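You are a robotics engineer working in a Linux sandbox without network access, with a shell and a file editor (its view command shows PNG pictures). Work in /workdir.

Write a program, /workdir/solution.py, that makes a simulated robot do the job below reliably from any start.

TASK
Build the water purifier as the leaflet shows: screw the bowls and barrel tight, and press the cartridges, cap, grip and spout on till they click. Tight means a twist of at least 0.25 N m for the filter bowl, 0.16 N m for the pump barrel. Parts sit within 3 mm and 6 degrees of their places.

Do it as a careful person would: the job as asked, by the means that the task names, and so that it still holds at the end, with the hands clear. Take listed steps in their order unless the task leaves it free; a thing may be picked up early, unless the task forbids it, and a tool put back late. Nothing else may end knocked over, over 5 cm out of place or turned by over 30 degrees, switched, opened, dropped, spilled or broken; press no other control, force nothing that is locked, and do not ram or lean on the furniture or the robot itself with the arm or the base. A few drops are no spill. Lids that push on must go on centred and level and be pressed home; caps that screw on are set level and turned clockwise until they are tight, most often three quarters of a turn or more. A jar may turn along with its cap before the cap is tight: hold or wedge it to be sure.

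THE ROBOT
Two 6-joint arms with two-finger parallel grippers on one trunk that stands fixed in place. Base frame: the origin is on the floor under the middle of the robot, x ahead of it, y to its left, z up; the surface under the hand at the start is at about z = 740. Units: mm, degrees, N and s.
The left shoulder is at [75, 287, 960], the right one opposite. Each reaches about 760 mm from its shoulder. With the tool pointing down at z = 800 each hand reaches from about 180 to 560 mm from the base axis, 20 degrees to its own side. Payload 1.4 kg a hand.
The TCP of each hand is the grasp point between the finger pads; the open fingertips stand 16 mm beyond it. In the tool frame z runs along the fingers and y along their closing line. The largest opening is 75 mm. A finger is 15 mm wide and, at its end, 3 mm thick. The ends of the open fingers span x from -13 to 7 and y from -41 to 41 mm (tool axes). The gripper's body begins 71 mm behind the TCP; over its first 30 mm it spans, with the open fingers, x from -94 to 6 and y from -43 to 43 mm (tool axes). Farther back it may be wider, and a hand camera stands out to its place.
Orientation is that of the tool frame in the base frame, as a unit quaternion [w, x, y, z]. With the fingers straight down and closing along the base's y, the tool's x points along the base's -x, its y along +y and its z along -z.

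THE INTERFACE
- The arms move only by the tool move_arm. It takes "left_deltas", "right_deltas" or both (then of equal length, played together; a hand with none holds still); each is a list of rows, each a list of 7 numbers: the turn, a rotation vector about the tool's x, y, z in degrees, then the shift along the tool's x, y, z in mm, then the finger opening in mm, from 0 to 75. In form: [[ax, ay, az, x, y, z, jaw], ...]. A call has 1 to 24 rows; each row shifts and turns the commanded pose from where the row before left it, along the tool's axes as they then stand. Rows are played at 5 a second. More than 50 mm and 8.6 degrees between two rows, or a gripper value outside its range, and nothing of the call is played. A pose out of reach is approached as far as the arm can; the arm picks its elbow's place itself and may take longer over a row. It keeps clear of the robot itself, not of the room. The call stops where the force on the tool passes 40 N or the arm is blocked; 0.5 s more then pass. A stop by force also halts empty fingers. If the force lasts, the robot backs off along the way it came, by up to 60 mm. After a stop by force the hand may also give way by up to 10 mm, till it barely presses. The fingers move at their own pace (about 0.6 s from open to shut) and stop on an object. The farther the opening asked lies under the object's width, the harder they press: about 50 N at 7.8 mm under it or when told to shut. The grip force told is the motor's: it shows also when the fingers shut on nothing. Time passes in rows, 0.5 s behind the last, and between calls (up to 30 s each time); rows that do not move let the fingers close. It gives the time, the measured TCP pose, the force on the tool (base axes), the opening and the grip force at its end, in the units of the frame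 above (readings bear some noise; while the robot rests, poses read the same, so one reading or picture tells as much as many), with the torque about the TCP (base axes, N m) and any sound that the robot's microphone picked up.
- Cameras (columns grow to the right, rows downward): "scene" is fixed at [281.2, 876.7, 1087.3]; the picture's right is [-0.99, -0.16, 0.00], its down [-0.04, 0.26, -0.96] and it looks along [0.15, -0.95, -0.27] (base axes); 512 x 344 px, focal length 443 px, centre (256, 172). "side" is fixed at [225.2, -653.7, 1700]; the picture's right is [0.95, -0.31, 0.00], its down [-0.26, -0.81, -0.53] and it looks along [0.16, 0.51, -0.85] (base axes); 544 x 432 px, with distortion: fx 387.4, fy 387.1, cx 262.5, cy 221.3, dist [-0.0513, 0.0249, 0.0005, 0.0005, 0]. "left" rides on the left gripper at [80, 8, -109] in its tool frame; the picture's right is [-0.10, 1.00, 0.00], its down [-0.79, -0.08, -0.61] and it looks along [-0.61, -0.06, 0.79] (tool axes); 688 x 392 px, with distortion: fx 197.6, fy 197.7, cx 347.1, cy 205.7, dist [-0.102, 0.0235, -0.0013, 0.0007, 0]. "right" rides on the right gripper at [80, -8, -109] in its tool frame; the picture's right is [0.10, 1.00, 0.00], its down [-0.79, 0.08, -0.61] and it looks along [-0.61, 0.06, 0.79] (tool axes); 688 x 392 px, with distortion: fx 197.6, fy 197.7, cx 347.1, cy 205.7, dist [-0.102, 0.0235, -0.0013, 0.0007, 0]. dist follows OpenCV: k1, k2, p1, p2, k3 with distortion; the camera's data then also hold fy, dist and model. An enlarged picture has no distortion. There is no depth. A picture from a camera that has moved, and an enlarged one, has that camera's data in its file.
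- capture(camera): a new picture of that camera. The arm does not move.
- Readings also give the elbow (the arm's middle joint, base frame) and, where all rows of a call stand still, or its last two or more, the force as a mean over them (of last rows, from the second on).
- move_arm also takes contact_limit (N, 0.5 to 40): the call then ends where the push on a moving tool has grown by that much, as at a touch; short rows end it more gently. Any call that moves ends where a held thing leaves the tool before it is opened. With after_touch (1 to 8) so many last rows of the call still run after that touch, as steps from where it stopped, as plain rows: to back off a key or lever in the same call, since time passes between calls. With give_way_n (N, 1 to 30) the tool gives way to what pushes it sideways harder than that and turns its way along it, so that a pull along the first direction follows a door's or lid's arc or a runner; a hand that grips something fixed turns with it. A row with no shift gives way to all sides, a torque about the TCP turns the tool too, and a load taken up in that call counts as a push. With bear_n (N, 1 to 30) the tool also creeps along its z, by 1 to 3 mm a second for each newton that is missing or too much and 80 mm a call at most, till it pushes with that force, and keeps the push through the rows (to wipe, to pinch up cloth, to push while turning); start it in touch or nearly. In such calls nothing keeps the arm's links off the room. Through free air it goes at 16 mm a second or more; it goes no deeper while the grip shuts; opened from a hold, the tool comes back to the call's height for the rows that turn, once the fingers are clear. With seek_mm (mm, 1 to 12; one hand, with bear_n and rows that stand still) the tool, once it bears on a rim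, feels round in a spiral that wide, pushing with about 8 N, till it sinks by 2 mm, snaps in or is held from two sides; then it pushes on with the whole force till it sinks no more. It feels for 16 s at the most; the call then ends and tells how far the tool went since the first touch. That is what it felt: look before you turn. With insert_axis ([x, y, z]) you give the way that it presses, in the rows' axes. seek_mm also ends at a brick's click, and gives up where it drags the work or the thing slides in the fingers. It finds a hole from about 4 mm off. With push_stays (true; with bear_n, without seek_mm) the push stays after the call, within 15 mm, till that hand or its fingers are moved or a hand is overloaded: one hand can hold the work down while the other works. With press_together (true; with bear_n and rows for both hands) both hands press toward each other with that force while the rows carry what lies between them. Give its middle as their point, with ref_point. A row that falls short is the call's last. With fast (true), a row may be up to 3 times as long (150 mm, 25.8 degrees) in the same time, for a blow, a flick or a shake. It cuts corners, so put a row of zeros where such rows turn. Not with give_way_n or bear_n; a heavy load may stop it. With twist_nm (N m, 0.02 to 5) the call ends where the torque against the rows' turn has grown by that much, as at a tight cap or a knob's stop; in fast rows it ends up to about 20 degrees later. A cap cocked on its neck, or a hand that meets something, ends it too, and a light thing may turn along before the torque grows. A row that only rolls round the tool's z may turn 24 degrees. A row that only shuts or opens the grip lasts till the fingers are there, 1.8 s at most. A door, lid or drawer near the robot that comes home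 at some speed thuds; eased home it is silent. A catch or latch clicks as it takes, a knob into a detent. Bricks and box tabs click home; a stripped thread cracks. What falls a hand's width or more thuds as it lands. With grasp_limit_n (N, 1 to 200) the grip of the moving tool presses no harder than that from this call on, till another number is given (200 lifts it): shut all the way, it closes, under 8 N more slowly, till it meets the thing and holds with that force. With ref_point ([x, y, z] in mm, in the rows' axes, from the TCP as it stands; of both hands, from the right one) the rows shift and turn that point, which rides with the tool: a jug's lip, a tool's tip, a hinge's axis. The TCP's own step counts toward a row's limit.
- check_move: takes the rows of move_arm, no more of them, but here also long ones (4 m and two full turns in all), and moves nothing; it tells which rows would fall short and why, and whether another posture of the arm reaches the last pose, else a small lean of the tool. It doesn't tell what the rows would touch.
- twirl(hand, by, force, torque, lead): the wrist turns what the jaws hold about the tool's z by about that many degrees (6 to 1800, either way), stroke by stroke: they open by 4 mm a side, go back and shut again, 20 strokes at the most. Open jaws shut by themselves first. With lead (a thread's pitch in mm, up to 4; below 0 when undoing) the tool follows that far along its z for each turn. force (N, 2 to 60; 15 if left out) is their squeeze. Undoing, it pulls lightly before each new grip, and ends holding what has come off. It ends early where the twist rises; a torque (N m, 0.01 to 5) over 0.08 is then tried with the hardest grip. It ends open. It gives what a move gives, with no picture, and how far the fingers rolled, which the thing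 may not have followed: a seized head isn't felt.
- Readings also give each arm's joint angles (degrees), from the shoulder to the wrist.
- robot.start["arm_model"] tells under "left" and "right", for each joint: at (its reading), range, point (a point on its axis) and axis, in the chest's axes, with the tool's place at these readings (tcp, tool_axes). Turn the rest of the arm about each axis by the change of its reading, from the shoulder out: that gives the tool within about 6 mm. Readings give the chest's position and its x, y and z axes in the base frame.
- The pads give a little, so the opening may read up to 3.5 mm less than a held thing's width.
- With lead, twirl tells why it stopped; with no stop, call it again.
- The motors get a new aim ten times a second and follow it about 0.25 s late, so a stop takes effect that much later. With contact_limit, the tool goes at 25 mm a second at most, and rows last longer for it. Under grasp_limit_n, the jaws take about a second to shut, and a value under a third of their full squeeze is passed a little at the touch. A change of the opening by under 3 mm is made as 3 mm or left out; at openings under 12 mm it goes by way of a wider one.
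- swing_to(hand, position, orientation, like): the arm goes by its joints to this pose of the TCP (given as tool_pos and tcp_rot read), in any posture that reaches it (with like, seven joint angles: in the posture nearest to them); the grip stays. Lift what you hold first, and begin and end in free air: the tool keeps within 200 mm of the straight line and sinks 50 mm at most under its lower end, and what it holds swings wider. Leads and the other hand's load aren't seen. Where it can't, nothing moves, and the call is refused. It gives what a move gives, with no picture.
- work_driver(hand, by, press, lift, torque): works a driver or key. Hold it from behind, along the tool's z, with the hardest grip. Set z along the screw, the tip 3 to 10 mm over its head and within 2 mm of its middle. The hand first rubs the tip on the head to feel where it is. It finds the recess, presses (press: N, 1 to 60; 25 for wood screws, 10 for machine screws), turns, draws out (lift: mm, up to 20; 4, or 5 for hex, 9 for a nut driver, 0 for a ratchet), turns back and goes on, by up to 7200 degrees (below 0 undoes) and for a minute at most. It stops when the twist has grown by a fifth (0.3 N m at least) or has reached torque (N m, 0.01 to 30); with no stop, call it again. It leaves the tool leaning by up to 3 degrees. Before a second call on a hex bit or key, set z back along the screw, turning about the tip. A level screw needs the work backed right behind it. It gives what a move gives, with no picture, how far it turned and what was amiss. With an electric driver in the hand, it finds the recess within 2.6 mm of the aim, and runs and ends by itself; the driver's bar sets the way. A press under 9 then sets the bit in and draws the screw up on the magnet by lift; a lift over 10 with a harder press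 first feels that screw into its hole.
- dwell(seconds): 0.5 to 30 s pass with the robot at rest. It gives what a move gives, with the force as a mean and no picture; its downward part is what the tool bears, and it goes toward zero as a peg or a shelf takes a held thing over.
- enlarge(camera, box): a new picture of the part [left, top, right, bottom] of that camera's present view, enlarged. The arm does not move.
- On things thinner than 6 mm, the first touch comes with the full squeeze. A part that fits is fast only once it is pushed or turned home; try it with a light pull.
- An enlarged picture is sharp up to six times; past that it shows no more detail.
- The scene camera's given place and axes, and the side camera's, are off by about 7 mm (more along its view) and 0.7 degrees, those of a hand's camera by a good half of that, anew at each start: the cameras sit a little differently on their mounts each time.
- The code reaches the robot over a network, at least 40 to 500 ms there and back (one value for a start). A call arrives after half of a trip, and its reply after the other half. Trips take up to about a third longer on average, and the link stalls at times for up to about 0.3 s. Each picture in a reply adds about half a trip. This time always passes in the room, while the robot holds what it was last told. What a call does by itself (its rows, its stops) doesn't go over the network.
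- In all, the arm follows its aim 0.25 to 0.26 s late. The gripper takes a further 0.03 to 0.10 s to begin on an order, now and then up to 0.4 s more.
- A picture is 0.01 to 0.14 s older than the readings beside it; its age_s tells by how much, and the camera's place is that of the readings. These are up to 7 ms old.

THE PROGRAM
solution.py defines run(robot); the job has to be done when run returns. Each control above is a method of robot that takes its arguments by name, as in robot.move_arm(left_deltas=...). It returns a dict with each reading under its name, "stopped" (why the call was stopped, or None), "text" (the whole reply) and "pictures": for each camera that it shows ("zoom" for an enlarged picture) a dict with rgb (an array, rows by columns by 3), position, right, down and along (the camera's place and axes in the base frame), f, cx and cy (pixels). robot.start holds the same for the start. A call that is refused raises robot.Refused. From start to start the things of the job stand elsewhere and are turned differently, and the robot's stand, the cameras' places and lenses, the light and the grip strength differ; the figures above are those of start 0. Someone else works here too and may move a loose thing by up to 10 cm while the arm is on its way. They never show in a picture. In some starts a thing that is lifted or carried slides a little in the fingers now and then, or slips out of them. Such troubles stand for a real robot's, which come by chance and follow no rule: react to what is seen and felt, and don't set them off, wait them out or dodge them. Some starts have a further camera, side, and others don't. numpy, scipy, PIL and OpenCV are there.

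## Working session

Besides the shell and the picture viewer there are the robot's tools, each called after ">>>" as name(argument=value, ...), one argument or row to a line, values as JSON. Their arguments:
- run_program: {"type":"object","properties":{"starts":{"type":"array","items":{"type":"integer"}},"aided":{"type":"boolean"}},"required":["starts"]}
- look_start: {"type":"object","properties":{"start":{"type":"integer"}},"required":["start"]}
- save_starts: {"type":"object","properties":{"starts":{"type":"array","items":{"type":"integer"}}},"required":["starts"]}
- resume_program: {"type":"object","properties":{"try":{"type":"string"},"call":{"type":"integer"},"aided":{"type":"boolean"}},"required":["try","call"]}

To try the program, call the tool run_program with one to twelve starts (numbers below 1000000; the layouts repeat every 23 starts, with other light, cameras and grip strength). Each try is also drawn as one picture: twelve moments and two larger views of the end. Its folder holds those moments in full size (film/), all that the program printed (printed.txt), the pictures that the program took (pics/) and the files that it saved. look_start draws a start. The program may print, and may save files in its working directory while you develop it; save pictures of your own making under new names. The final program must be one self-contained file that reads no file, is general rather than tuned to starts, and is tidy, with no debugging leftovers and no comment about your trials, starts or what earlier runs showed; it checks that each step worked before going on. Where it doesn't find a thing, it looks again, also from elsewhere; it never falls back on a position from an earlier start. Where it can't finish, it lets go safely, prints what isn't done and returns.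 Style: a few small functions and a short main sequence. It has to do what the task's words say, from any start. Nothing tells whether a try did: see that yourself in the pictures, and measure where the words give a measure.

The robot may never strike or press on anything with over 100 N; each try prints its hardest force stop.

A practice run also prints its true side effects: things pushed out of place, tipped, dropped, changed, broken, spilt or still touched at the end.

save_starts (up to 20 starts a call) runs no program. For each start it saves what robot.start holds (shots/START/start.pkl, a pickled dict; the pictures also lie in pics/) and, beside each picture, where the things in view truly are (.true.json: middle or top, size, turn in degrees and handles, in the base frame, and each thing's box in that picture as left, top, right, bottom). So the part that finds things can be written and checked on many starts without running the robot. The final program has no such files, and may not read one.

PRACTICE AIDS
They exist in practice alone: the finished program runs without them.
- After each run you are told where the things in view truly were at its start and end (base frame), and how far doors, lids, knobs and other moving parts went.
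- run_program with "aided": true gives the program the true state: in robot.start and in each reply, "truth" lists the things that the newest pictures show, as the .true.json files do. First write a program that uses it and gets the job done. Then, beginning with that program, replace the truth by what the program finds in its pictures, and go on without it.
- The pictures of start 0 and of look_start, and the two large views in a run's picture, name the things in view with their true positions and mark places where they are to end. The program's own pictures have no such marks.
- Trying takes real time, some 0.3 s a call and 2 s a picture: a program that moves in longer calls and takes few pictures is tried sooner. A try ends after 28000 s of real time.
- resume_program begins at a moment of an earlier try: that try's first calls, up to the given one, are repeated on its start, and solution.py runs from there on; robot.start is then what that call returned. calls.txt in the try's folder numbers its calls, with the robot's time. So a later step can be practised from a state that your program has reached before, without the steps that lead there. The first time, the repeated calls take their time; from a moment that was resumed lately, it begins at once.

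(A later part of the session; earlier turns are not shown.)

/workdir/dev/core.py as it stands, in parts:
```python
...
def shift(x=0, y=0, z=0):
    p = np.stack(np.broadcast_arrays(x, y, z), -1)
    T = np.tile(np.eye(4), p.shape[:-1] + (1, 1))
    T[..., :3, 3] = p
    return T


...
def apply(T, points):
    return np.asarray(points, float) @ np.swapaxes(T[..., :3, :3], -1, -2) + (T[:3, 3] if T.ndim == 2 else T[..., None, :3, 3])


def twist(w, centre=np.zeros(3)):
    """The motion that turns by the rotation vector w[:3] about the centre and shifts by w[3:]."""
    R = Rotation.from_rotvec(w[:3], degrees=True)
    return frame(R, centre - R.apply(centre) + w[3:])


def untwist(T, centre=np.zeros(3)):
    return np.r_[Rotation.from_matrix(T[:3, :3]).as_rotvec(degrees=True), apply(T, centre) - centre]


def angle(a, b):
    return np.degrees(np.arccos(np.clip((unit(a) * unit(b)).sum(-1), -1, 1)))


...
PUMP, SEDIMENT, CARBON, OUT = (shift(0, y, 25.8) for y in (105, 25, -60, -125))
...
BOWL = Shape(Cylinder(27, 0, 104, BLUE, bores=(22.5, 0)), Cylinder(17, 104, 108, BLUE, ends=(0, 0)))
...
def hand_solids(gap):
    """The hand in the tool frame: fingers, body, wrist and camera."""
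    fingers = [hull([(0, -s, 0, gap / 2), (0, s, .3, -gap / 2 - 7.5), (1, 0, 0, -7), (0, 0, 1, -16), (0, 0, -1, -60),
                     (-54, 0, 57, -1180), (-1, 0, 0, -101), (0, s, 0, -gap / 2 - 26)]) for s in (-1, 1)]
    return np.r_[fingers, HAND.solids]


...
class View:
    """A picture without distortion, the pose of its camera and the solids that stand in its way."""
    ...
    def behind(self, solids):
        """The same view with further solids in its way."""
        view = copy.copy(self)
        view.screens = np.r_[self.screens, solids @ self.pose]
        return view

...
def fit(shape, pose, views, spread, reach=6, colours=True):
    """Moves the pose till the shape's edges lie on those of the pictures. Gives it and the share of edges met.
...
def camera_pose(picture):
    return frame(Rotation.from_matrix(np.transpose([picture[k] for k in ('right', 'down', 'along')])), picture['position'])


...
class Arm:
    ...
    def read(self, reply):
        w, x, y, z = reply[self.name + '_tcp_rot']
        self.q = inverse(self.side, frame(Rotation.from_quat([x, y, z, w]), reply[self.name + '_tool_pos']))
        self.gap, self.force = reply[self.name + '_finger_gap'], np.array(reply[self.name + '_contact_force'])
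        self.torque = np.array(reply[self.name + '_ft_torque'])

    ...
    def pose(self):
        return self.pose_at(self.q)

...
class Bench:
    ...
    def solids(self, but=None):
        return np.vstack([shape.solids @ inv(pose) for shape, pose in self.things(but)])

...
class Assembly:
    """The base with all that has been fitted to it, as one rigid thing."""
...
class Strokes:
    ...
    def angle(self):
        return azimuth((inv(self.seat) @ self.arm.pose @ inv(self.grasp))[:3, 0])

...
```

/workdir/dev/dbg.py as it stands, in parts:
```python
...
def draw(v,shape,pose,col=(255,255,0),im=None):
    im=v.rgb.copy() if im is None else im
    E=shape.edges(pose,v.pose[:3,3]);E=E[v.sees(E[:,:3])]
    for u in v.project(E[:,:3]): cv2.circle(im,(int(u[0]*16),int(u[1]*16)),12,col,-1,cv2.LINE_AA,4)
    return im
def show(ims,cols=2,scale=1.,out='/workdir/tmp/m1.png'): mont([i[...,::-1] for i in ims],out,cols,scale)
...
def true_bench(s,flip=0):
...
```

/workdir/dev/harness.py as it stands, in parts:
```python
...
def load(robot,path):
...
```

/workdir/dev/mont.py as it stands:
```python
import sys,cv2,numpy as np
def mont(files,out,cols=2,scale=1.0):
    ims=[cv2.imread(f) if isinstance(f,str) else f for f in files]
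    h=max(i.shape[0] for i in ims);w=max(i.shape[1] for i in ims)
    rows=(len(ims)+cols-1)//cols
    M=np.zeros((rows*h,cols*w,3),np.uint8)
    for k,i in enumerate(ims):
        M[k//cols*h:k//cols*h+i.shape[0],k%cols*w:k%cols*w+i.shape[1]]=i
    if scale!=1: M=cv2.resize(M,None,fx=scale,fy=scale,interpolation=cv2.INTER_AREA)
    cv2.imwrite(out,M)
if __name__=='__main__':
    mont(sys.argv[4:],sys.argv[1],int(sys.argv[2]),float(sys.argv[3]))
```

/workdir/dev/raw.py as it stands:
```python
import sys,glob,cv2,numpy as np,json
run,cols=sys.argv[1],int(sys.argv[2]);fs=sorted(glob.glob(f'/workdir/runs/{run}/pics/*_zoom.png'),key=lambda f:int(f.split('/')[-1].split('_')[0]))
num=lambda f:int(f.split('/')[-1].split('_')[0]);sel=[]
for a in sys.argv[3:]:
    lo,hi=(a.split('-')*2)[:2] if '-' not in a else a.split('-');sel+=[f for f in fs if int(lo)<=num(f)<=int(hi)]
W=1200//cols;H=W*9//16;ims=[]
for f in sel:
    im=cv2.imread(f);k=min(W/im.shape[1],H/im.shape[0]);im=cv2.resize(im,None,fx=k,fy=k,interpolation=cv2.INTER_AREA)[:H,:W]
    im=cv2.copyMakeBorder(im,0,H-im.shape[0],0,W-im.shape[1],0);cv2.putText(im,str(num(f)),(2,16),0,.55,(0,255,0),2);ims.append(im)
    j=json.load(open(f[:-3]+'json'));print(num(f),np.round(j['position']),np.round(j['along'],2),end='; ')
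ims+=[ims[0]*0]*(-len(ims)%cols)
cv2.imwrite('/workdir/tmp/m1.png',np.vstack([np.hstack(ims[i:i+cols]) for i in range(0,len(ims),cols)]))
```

View /workdir/tmp/m1.png

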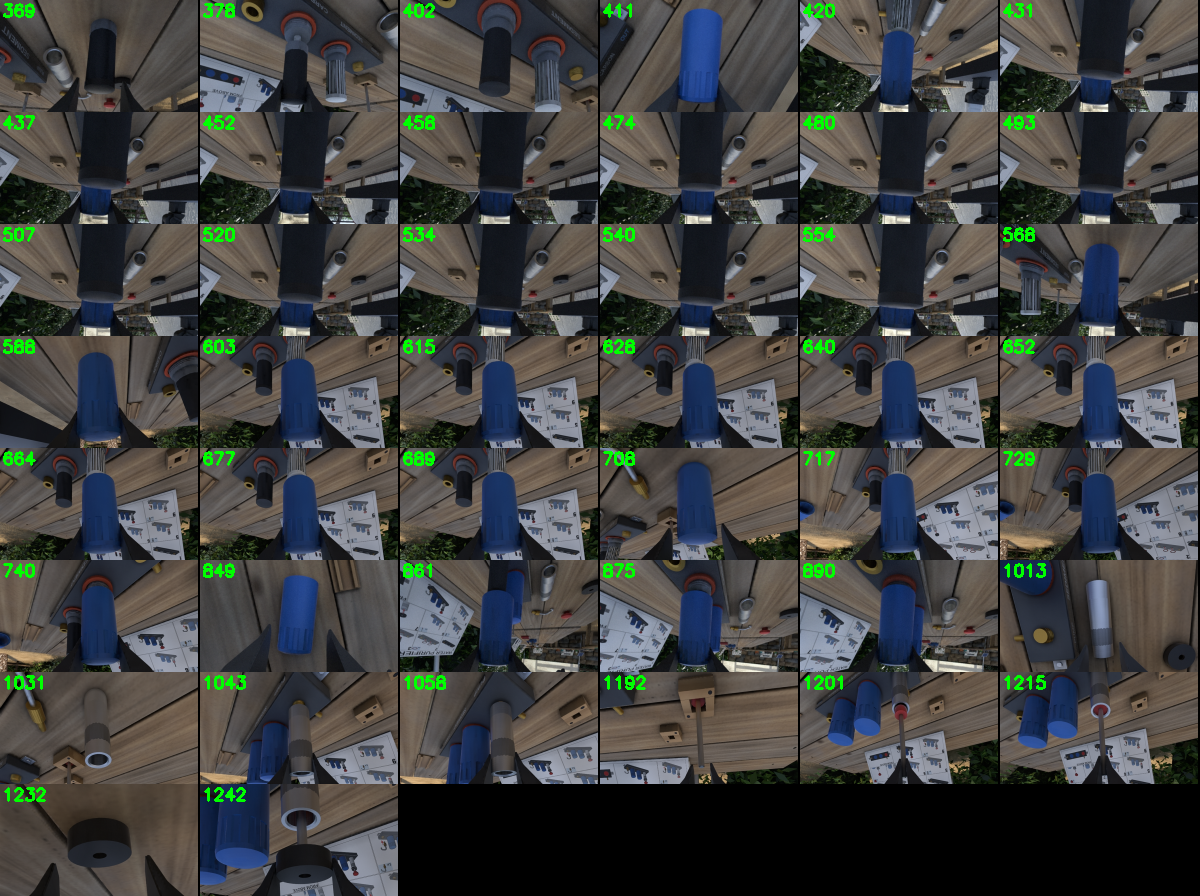

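```bash
cd /workdir; python3 dev/raw.py 056_start17 3 420-437 595-617 | tr ';' '\n'; cat src/c_view.py | head -130; grep -n "HAND_POINTS\|def hand_solids\|def finger_points" -A6 src/b_shapes.py | head -50
```

```text
420 [ 515. -101.  957.] [-0.02  1.    0.03]
 426 [516. -99. 928.] [-0.02  1.    0.02]
 429 [513. -99. 874.] [-0.02  1.    0.02]
 431 [515. -98. 877.] [-0.02  1.    0.03]
 433 [514. -98. 873.] [-0.02  1.    0.02]
 435 [517. -98. 875.] [-0.02  1.    0.03]
 437 [517. -95. 878.] [-0.03  1.    0.03]
 595 [394. 101. 997.] [ 0.86 -0.45 -0.26]
 603 [389. 103. 992.] [ 0.86 -0.44 -0.25]
 605 [ 394.  104. 1003.] [ 0.85 -0.46 -0.26]
 607 [395. 104. 997.] [ 0.85 -0.45 -0.26]
 615 [394. 104. 993.] [ 0.86 -0.45 -0.25]
 617 [ 399.  106. 1002.] [ 0.84 -0.46 -0.27]
 # ---------------------------------------------------------------- pictures

class View:
    """A picture without distortion, the pose of its camera and the solids that stand in its way."""

    def __init__(self, picture, pose, screens):
        self.rgb, self.pose, self.screens = picture['rgb'], pose, screens
        self.f, self.centre = picture['f'], np.array([picture['cx'], picture['cy']]) - .5
        self.image = cv2.GaussianBlur(np.sqrt(self.rgb.astype(np.float32) + 4), (0, 0), .7)

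    def behind(self, solids):
        """The same view with further solids in its way."""
        view = copy.copy(self)
        view.screens = np.r_[self.screens, solids @ self.pose]
        return view

    def local(self, points):
        return (points - self.pose[:3, 3]) @ self.pose[:3, :3]

    def project(self, points):
        p = self.local(points)
        return self.centre + self.f * p[..., :2] / np.maximum(p[..., 2:], 1)

    def covers(self, pixels):
        return ((pixels > 3) & (pixels < np.array(self.rgb.shape[1::-1]) - 4)).all(-1)

    def sees(self, points):
        return self.covers(self.project(points)) & ~hidden(self.local(points), np.zeros(3), self.screens)

    def normals(self, edges):
        """Where the edges lie in the picture, and their outward directions there."""
        pixels = self.project(edges[:, :3])
        normal = unit(self.project(edges[:, :3] + .1 * edges[:, 3:6]) - pixels) @ [[0, 1], [-1, 0]]
        outward = self.project(edges[:, :3] + .1 * edges[:, 6:9]) - pixels
        return pixels, normal * np.where((outward * normal).sum(1) < 0, -1, 1)[:, None]


def sample(image, pixels):
    p = pixels.astype(np.float32).reshape(len(pixels), -1, 2)
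    values = cv2.remap(image, p[..., 0], p[..., 1], cv2.INTER_LINEAR, borderMode=cv2.BORDER_REPLICATE)
    return values.reshape(pixels.shape[:-1] + image.shape[2:])


def contrast(steps, change):
    """How strong the colour steps are, and how strong in the way that is expected."""
    grey = steps.mean(-1, keepdims=True)
    strength = np.sqrt(grey[..., 0] ** 2 + 4 * ((steps - grey) ** 2).mean(-1))
    return strength, np.where(change.any(-1), np.maximum((steps * change).sum(-1), 0), .7 * strength)


def nearest_edges(view, edges, reach):
    """For each edge sample: the way (px) to the picture's edge, the trust in it and the direction."""
    pixels, normal = view.normals(edges)
    k = np.arange(-int(2 * reach) - 3, int(2 * reach) + 4)
    across = pixels[:, None] + k[:, None] * normal[:, None]
    along = 1.5 * normal[:, None] @ [[0, 1], [-1, 0]]
    colours = sum(sample(view.image, across + s * along) for s in (-1, 0, 1)) / 3
    strength, fitting = contrast(colours[:, 2:] - colours[:, :-2], edges[:, None, 9:])
    before, here, after, fitting, k = strength[:, :-2], strength[:, 1:-1], strength[:, 2:], fitting[:, 1:-1], k[2:-2]
    merit = np.where((here >= before) & (here > after), fitting / (fitting + .6), 0) * np.exp(-.5 * (k / reach) ** 2)
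    best = np.arange(len(edges)), merit.argmax(1)
    way = k[best[1]] + np.clip((before - after) / (2 * (before - 2 * here + after) - 1e-6), -.5, .5)[best]
    return way, (merit[best] > 0) * fitting[best] ** 2 / (fitting[best] ** 2 + .09), normal


def fit(shape, pose, views, spread, reach=6, colours=True):
    """Moves the pose till the shape's edges lie on those of the pictures. Gives it and the share of edges met.

    spread: how far it may be expected to turn (degrees) and shift (mm), about and along the world's axes.
    colours: whether the edges have to show the changes of colour that they do against the table.
    """
    prior, start, met = np.diag(1 / np.square(spread, dtype=float)), pose, 0
    for reach in np.repeat(np.geomspace(reach, 1.3, 5), 2):
        centre, rows = apply(pose, shape.middle), []
        for view in views:
            edges = shape.edges(pose, view.pose[:3, 3])
            edges = edges[view.sees(edges[:, :3])]
            edges[:, 9:] *= colours
            if len(edges):
                way, trust, normal = nearest_edges(view, edges, reach)
                p = view.local(edges[:, :3])
                pull = view.f / p[:, 2:] * np.c_[normal, -(normal * p[:, :2]).sum(1) / p[:, 2]] @ view.pose[:3, :3].T
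                rows.append(np.c_[np.radians(np.cross(edges[:, :3] - centre, pull)), pull, way, trust])
        if sum(map(len, rows)) < 12:
            return start, 0
        rows, step = np.vstack(rows), np.zeros(6)
        J, way, trust = rows[:, :6], rows[:, 6], rows[:, 7]
        back = prior @ untwist(start @ inv(pose), centre)
        for _ in range(4):
            weight = trust / (1 + (2 * (way - J @ step) / reach) ** 2) ** 2 / reach
            step = np.linalg.solve(J.T * weight @ J + prior, J.T * weight @ way + back)
        pose, met = twist(step, centre) @ pose, np.mean(trust * (abs(way - J @ step) < 1.3))
    return pose, met


def search(shape, poses, view, span, count=3):
    """Slides each of the poses over the table by up to span mm; gives those that meet the most edges."""
    pixel = norm(apply(poses[0], shape.middle) - view.pose[:3, 3]) / view.f
    step = max(span / 30, 2 * pixel, 2.5)
    blur = cv2.GaussianBlur(view.image, (0, 0), .5 * step / pixel)
    slopes = [cv2.Sobel(blur, cv2.CV_32F, i, 1 - i) * (step / pixel / 5) for i in (1, 0)]
    offsets = np.stack(np.meshgrid(*[np.arange(-span, span + 1, step)] * 2, [0]), -1).reshape(-1, 3)
    found = []
    for pose in poses:
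        edges = shape.edges(pose, view.pose[:3, 3])
        edges = edges[::len(edges) // 70 + 1]
        normal = view.normals(edges)[1].astype(np.float32)[:, None, :, None]
        pixels = view.project(edges[:, None, :3] + offsets)
        gx, gy = (sample(s, pixels) for s in slopes)
        fitting = contrast(gx * normal[:, :, 0] + gy * normal[:, :, 1], edges[:, None, 9:].astype(np.float32))[1]
        askew = contrast(gx * normal[:, :, 1] - gy * normal[:, :, 0], np.zeros(3))[0]
        fitting = np.maximum(fitting - askew, 0) * view.covers(pixels)
        merit = (fitting / (fitting + .4)).mean(0)
        found.append((merit.max(), shift(*offsets[merit.argmax()]) @ pose))
    return [pose for _, pose in sorted(found, key=lambda f: -f[0])[:count]]


173:def hand_solids(gap):
174-    """The hand in the tool frame: fingers, body, wrist and camera."""
175-    fingers = [hull([(0, -s, 0, gap / 2), (0, s, .3, -gap / 2 - 7.5), (1, 0, 0, -7), (0, 0, 1, -16), (0, 0, -1, -60),
176-                     (-54, 0, 57, -1180), (-1, 0, 0, -101), (0, s, 0, -gap / 2 - 26)]) for s in (-1, 1)]
177-    return np.r_[fingers, HAND.solids]
178-
179-
180:def finger_points(gap):
181-    outline = [(7, 0, -48), (7, 0, 16), (-3, 0, 16), (-60, 0, -38), (-101, 0, -48), (-40, 0, -48), (-10, 0, 0)]
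182-    points = np.vstack([outline] + [between(a, b, 8) for a, b in zip(outline, outline[1:])])
183-    thickness = np.interp(points[:, 2:], [-50, -10, 16], [26, 7, 2.7])
184-    return np.vstack([points + side * Y * (gap / 2 + share * thickness) for side in (-1, 1) for share in (0, 1)])
185-
186-
--
189:HAND_POINTS = np.vstack([piece.points(spacing) for piece, spacing in zip(HAND.pieces, (18, 20, 18, 9))])
190-
191-
```

View /workdir/tmp/m1.png

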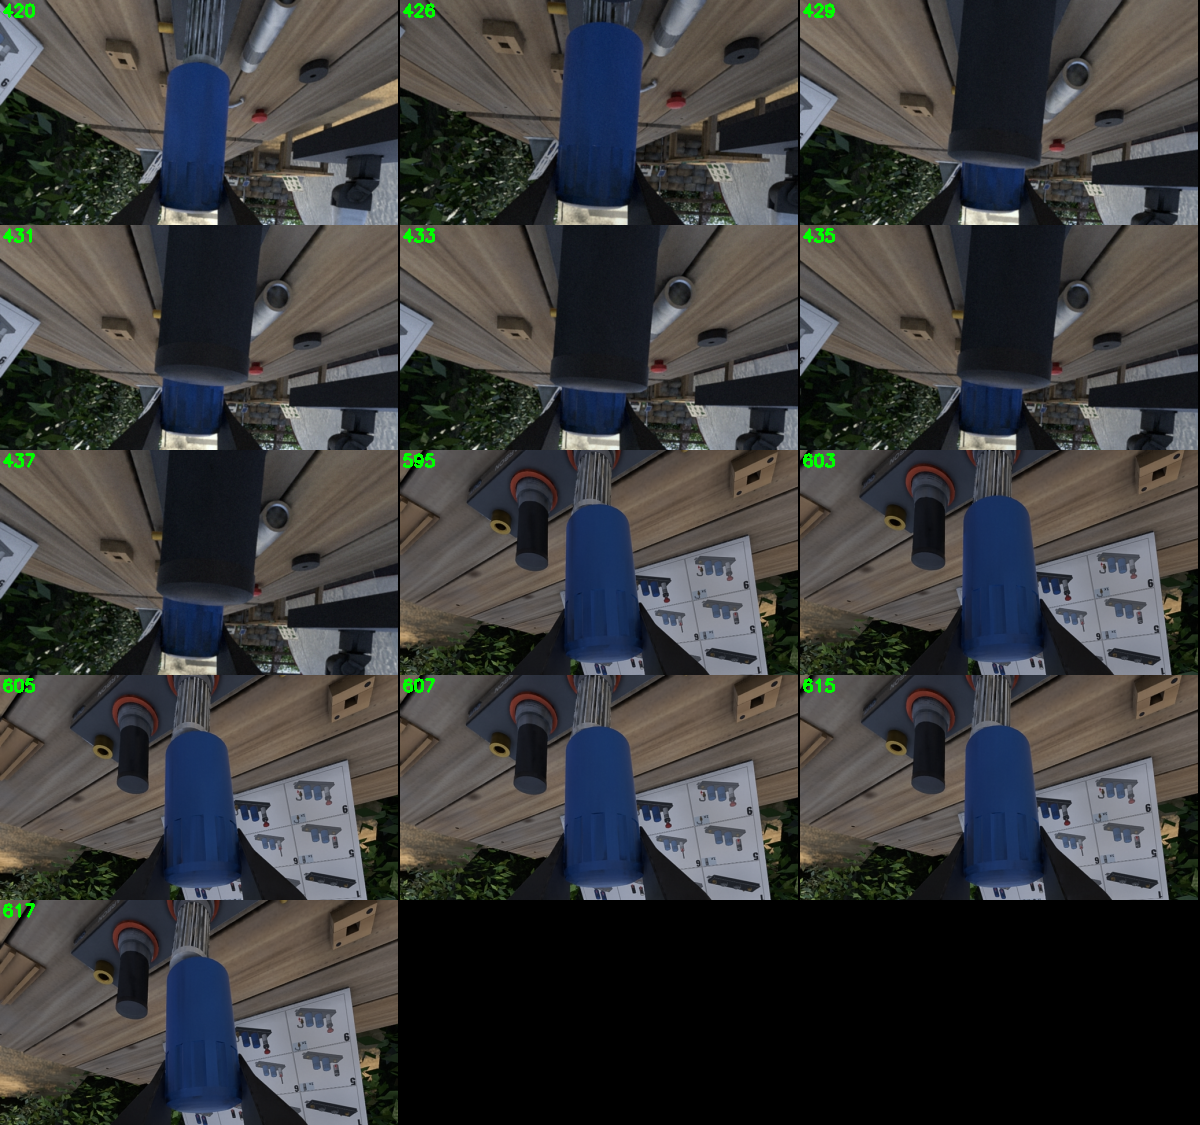

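```bash
cd /workdir/dev; cat dbg.py | head -40; ls ../shots | tr '\n' ' '; sed -n 95,172p ../src/b_shapes.py
```

```text
from core import *
import pickle,time
from mont import mont
np.set_printoptions(precision=2,suppress=True,linewidth=170)
def pic_pose(p): return frame(Rotation.from_matrix(np.array([p['right'],p['down'],p['along']]).T),p['position'])
def draw(v,shape,pose,col=(255,255,0),im=None):
    im=v.rgb.copy() if im is None else im
    E=shape.edges(pose,v.pose[:3,3]);E=E[v.sees(E[:,:3])]
    for u in v.project(E[:,:3]): cv2.circle(im,(int(u[0]*16),int(u[1]*16)),12,col,-1,cv2.LINE_AA,4)
    return im
def show(ims,cols=2,scale=1.,out='/workdir/tmp/m1.png'): mont([i[...,::-1] for i in ims],out,cols,scale)
def load_arms(d,start=0):
    class R: start=pickle.load(open('/workdir/shots/0/start.pkl','rb'))
    A={}
    for n,st in d['arms'].items():
        a=Arm(R,n);a.__dict__.update(st);A[n]=a
    return A
def load_views(path):
    d=pickle.load(open(path,'rb'));A=load_arms(d);V=[]
    for tag,n,q,gap,rgb,f,c in d['log']:
        a=A[n];v=View(dict(rgb=rgb,f=f,cx=c[0]+.5,cy=c[1]+.5),a.pose_at(q)@a.mount,hand_solids(gap)[:3]@a.mount);v.tag,v.arm,v.q=tag,a,q;V.append(v)
    return d,A,V
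def plane(v,T,x0,x1,y0,y1,s=4,grid=10):
    xs,ys=np.arange(x0,x1,1/s),np.arange(y1,y0,-1/s);G=np.stack(np.meshgrid(xs,ys,[0]),-1)[:,:,0]
    im=sample(v.rgb,v.project(G@T[:3,:3].T+T[:3,3])).copy()
    for x in range(int(np.ceil(x0/grid))*grid,x1,grid):
        for y in range(int(np.ceil(y0/grid))*grid,y1,grid): cv2.circle(im,(int((x-x0)*s),int((y1-y)*s)),3 if x==y==0 else 1,(0,255,0),-1)
    return im

SH={'bowl seal':SEAL,'pump piston':PISTON,'sediment cartridge':cartridge(WHITE),'carbon cartridge':cartridge(BLACK),'filter bowl':BOWL,'pump barrel':BARREL,'barrel cap':CAP,'pump grip':GRIP,'purifier spout':SPOUT}
def true_pose(t,stand):
    S=SH[t['name']];c=np.array(t['centre'])+stand*[1,1,0]-[0,0,740]
    if t['tilt']<45: R=rot('z',t['yaw'])
    elif 'spout' in t['name']: R=rot('z',t['yaw']+180)@rot('x',-90)@rot('z',173)
    else: R=rot('z',t['yaw'])@rot('y',90)
    return shift(*c)@R@shift(*-S.middle)

def true_bench(s,flip=0):
    import json,glob
    class R: start=pickle.load(open('/workdir/shots/0/start.pkl','rb'))
0 1 10 107 11 12 13 130 14 15 16 17 18 19 2 20 21 22 3 38 39 4 40 41 42 43 44 45 5 6 61 7 8 84 9 
def moved_edges(T, rows):
    R = T[:3, :3].T
    return np.c_[rows[:, :3] @ R + T[:3, 3], rows[:, 3:6] @ R, rows[:, 6:9] @ R, rows[:, 9:]]


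def hidden(points, eye, solids):
    """Which points the solids hide from the eye."""
    a = solids[..., :3] @ points.T + solids[..., 3:] + .4
    b = solids[..., :3] @ eye[:, None] + solids[..., 3:] + .4
    crossing = a / (a - b + 1e-12)
    enters = np.where(a > 0, np.where(b < 0, crossing, 9), 0).max(1)
    leaves = np.where((a <= 0) & (b > 0), crossing, 1).min(1)
    return (enters < leaves).any(0)


class Shape:
    """A rigid thing made of cylinders and boxes."""

    def __init__(self, *pieces):
        self.pieces = pieces
        self.solids = np.array([p.solid for p in pieces])
        self.skin = np.vstack([p.skin for p in pieces])
        self.middle = (self.skin.min(0) + self.skin.max(0)) / 2

    def edges(self, pose, eye):
        """The edges that the thing shows to the eye at that pose."""
        eye = apply(inv(pose), eye)
        rows = np.vstack([p.edges(eye) for p in self.pieces])
        return moved_edges(pose, rows[~hidden(rows[:, :3], eye, self.solids)])


class Leaflet(Shape):
    """The leaflet on its stand: a slanting sheet, filled up below in steps. Its origin is the middle of its lower edge."""
    corners = np.array([(0, -210, 3), (0, 210, 3), (140, 210, 265), (140, -210, 265)])

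    def __init__(self):
        super().__init__(Box((0, -210, 0), (193, 210, 3), GREY),
                         *(Box((x - 4, -213, 0), (144, 213, 3 + 1.87 * x), GREY) for x in range(7, 141, 7)))
        self.solids = np.array([hull([(-1.87, 0, 1, -3), (1.87, 0, -1, -9), (*Y, -210), (*-Y, -210), (*Z, -265), (*-Z, 0)])])

    def edges(self, pose, eye):
        return moved_edges(pose, np.vstack([edge_rows(between(a, b, 8), unit(b - a), unit(a + b - 2 * self.corners.mean(0)), PAPER[0])
                                            for a, b in zip(self.corners, np.roll(self.corners, 1, 0))]))


def tube(radius, path, material):
    """Cylinders along a path of (x, z) points."""
    return [Cylinder(radius, 0, np.hypot(c - a, d - b), material, shift(a, 0, b) @ rot('y', np.degrees(np.arctan2(c - a, d - b))),
                     (0, int((c, d) == path[-1]))) for (a, b), (c, d) in zip(path, path[1:])]


def cartridge(material):
    return Shape(Cylinder(16.5, 0, 14, GREY, ends=(1, material), bores=(6.5, 0)), Cylinder(16.1, 14, 74, material, ends=(0, 0)),
                 Cylinder(16.5, 74, 80, material, ends=(0, 1)))


PUMP, SEDIMENT, CARBON, OUT = (shift(0, y, 25.8) for y in (105, 25, -60, -125))
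BASE = Shape(
    Box((-36.4, -144.6, .9), (36.4, 144.6, 25.8), PAINT, bevel=2), Box((-11, 145, 0), (11, 166.5, 4.4), BLUE),
    Box((-11, -166.5, 0), (11, -145, 4.4), BLUE), Cylinder(11.9, 0, 18, BRASS, OUT, bores=(0, 6.4)),
    Cylinder(10.8, 0, 10, BRASS, PUMP, (1, 0)), Cylinder(9.5, 10, 14.2, BRASS, PUMP, (0, 1)),
    *[piece for boss in (SEDIMENT, CARBON) for piece in (
        Cylinder(20.5, 0, 12, WHITE, boss, (0, 0)), Cylinder(19.1, 12, 18.2, WHITE, boss, (0, 1)), Cylinder(5, 18, 28.4, WHITE, boss, (0, 1)))])
SEAL = Shape(Cylinder(26.5, 0, 4, RED, bores=(21.1, 21.1)))
BOWL = Shape(Cylinder(27, 0, 104, BLUE, bores=(22.5, 0)), Cylinder(17, 104, 108, BLUE, ends=(0, 0)))
BARREL = Shape(Cylinder(16, 0, 58.5, STEEL, ends=(1, 0), bores=(12.6, 0)), Cylinder(16.3, 58.5, 82, GREY, ends=(STEEL, STEEL)),
               Cylinder(16, 82, 100, STEEL, ends=(0, 1), bores=(0, 13)))
PISTON = Shape(Cylinder(11, 0, 12, RED), Cylinder(3.9, 12, 125, STEEL, ends=(0, 1)))
CAP = Shape(Cylinder(21, 0, 15, BLACK, bores=(16.5, 4.5)))
GRIP = Shape(Cylinder(12, 0, 17, RED, ends=(1, 0)), Cylinder(21, 17, 27, RED), Cylinder(13, 27, 31, RED, ends=(0, 0)))
SPOUT = Shape(Cylinder(5.8, 0, 20, BRASS, ends=(1, 0)), Cylinder(10, 20, 40, BRASS),
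              *tube(4.3, [(0, 40), (0, 68), (2.3, 76.5), (8.5, 82.7), (17, 85), (32.5, 85), (40.6, 81.6), (44, 73.5), (44, 65)], STEEL))
LEAFLET = Leaflet()
HOLDERS = Shape(Box((-24.5, -24.5, 0), (24.5, 24.5, 25), WOOD), Box((55, -90, 0), (95, -50, 20), WOOD))
RACK = Shape(Box((-23, -74, 0), (23, 74, 4), WOOD), Box((-17, -74, 0), (-11, 74, 10), WOOD), Box((11, -74, 0), (17, 74, 10), WOOD))
```

```bash
cd /workdir/dev; cat > b17.py <<'E'
from dbg import *
import json,glob,sys
B=true_bench(17);st=B.arms[0].stand;print(st)
for p in B.parts[:4]: p.pose,p.fitted=(p.seat@shift(z=-22) if p.name=='seal' else p.seat),True
rng=np.random.default_rng(0);ims=[]
for n in map(int,sys.argv[1:]):
    f=glob.glob(f'/workdir/runs/056_start17/pics/*{n}_zoom.png');f=[x for x in f if int(x.split('/')[-1].split('_')[0])==n][0]
    j=json.load(open(f[:-3]+'json'));j['rgb']=cv2.imread(f)[...,::-1].copy()
    a=B.arms[0];v=View(j,shift(*st)@camera_pose(j),hand_solids(54)[:3]@a.mount)
    tool=v.pose@inv(a.mount);mouth=apply(SEDIMENT,98*Z);A=Assembly(B,mouth)
    g=shift(*tool[:3,3]-88*Z)
    hb,mb=max((fit(BOWL,twist(np.r_[rng.normal(0,6,3),rng.normal(0,5,3)],tool[:3,3])@g,[v],[8,8,1,10,10,10],14) for _ in range(40)),key=lambda f:f[1])
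    vv=v.behind(BOWL.solids@inv(hb))
    T,m=max((fit(A,twist(np.r_[rng.normal(0,3,3),rng.normal(0,6,3)],v.pose[:3,3]),[vv],[5,5,5,10,10,10],25) for _ in range(50)),key=lambda f:f[1])
    rel=inv(T@SEDIMENT)@hb
    print(n,j['rgb'].shape,round(j['f']),'bowl met %.2f asm %.2f'%(mb,m),'bowl at',rel[:3,3],'tilt',rel[:3,2],'err',untwist(T,mouth),'hold',(inv(hb)@tool)[:3,3],angle(hb[:3,2],-tool[:3,2]))
    ims.append(draw(vv,A,T,(0,255,0),draw(v,BOWL,hb)))
show(ims,2,.85)
E
python3 b17.py 595 603 607 689
```

```text
[-512.  -20. -740.]
595 (389, 688, 3) 341 bowl met 0.71 asm 0.55 bowl at [ -1.76  -0.88 102.89] tilt [-0.03 -0.01  1.  ] err [ -2.55  -0.07   2.15   8.95 -10.87   7.57] hold [-9.71  2.18 84.2 ] 34.701744568720144
603 (389, 688, 3) 358 bowl met 0.67 asm 0.56 bowl at [-2.63 -1.08 96.25] tilt [-0.09  0.04  0.99] err [ -2.55   0.01   2.15   8.73 -10.38   8.06] hold [-6.93  0.73 87.04] 30.761234130285253
607 (389, 688, 3) 347 bowl met 0.69 asm 0.57 bowl at [  0.83  -1.27 100.  ] tilt [-0.07  0.05  1.  ] err [ -2.47  -0.02   2.23   8.95 -10.89   7.51] hold [-6.67  2.6  87.15] 30.914270633043177
689 (389, 688, 3) 352 bowl met 0.71 asm 0.60 bowl at [ -1.78   1.25 100.53] tilt [-0.03  0.    1.  ] err [ -2.44   0.21   2.44   8.89 -10.88   7.4 ] hold [-8.66  4.49 84.02] 35.10608256979074
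```

View /workdir/tmp/m1.png

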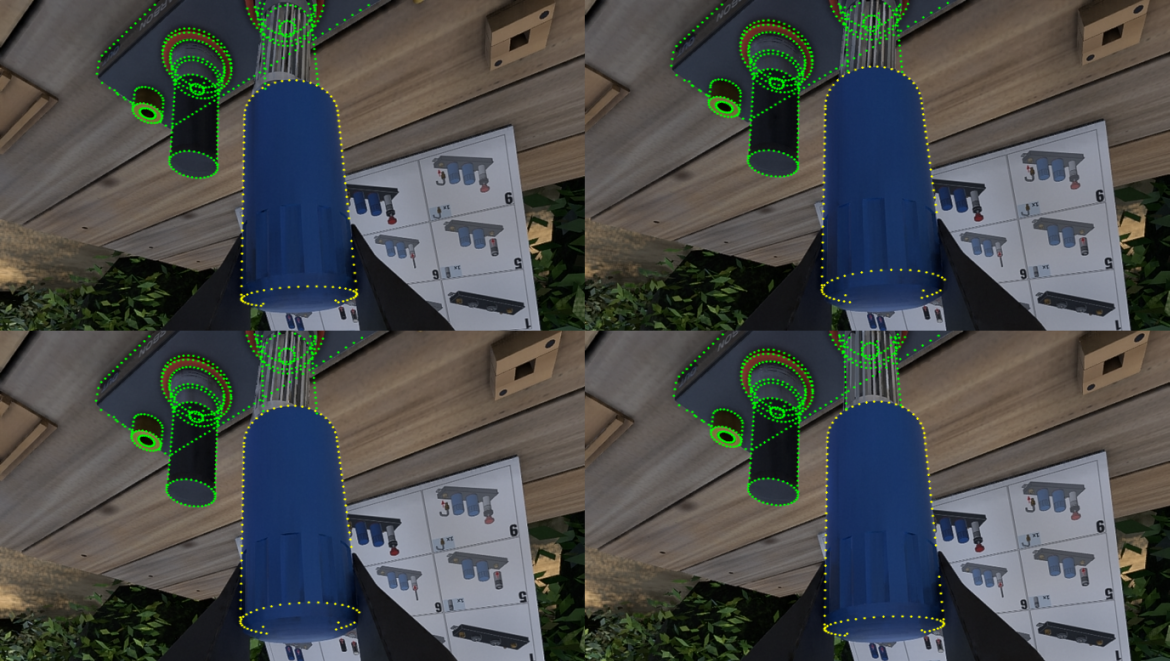

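```bash
cd /workdir; python3 dev/raw.py 056_start17 2 402 564-570 713-717 | tr ';' '\n'
```

```text
402 [ 397. -114.  952.] [ 0.8   0.49 -0.35]
 565 [ 513. -108.  875.] [-0.01  1.    0.  ]
 568 [ 351. -144.  855.] [ 0.09  1.   -0.02]
 715 [ 415.  135. 1003.] [ 0.65 -0.7  -0.28]
 717 [418. 134. 994.] [ 0.66 -0.7  -0.27]
 
```

View /workdir/tmp/m1.png

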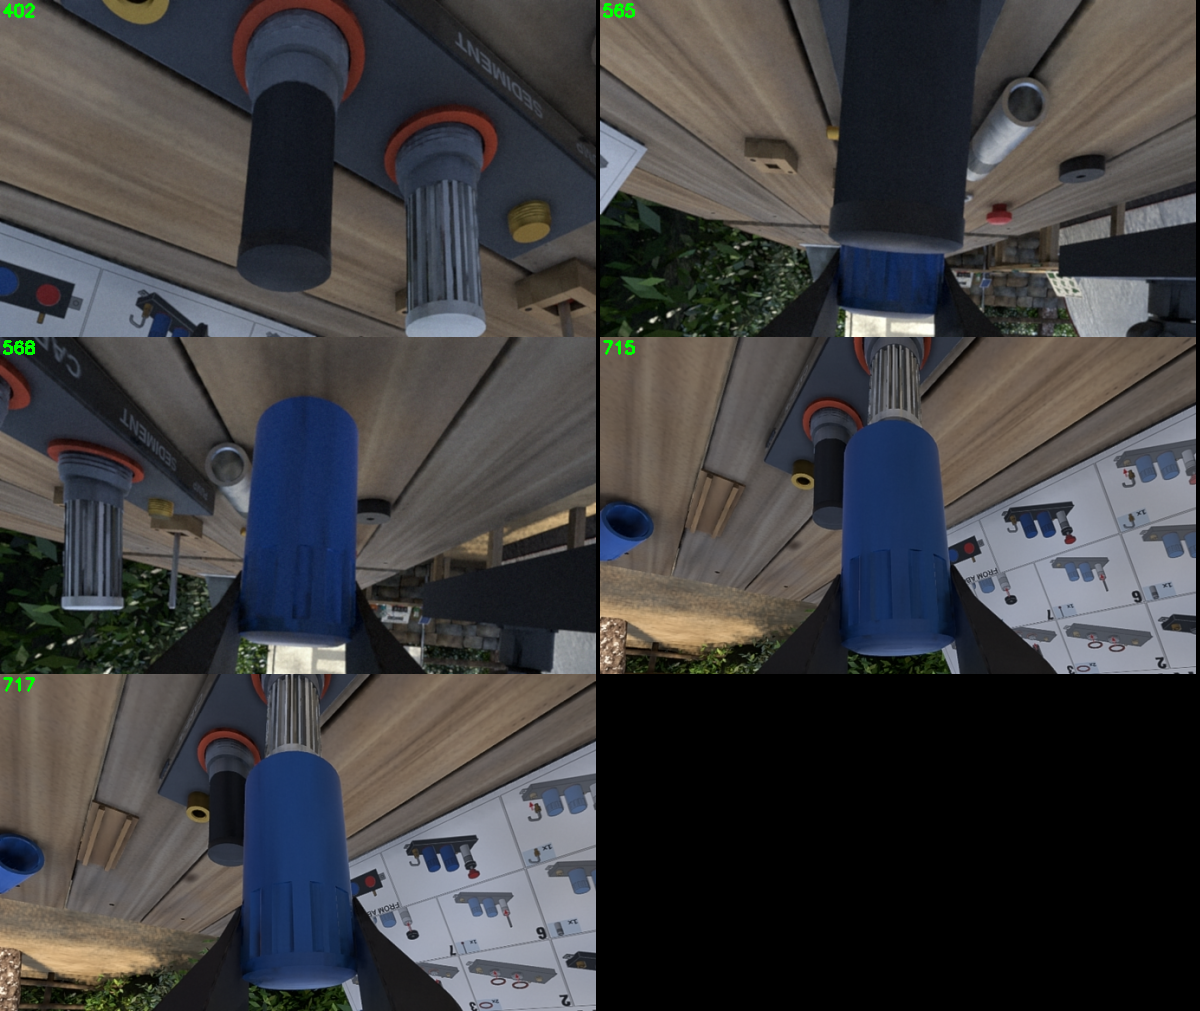

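```bash
cd /workdir/dev; python3 - <<'E'
s=open('b17.py').read()
a=s.index("    T,m=max(");b=s.index("    rel=")
s=s[:a]+'''    def one(T):
        for reach in (25,10):
            T,m=fit(A,T,[vv.behind(B.solids()@inv(T))],[5,5,5,10,10,10],reach)
        return T,m
    T,m=max((one(twist(np.r_[rng.normal(0,3,3),rng.normal(0,6,3)],v.pose[:3,3])) for _ in range(80)),key=lambda f:f[1])
    vv=vv.behind(B.solids()@inv(T))
'''+s[b:]
s=s.replace("rng=np","B.parts=B.parts[:4];rng=np")
open('b17.py','w').write(s)
E
time python3 b17.py 595 603 689 715
```

```text
[-512.  -20. -740.]
595 (389, 688, 3) 341 bowl met 0.71 asm 0.71 bowl at [ -1.83  -0.8  102.94] tilt [-0.03 -0.01  1.  ] err [ -2.54  -0.05   2.15   9.02 -10.94   7.53] hold [-9.71  2.18 84.2 ] 34.701744568720144
603 (389, 688, 3) 358 bowl met 0.68 asm 0.72 bowl at [-3.57 -0.11 96.84] tilt [-0.09  0.04  1.  ] err [ -2.6   -0.33   1.92   9.86 -11.41   7.3 ] hold [-6.89  2.2  87.28] 30.856680299224955
689 (389, 688, 3) 352 bowl met 0.71 asm 0.79 bowl at [ -1.74   1.2  100.49] tilt [-0.04  0.    1.  ] err [ -2.44   0.23   2.44   8.84 -10.8    7.45] hold [-9.74  0.58 84.  ] 35.121173951557466
715 (389, 688, 3) 338 bowl met 0.66 asm 0.76 bowl at [ -2.96   0.26 107.68] tilt [ 0.04 -0.03  1.  ] err [ -1.77  -2.45   3.15   1.12 -12.65   6.84] hold [-8.63  6.98 83.02] 35.92400759320224
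real	1m12.315s
user	1m11.292s
sys	0m1.183s
```

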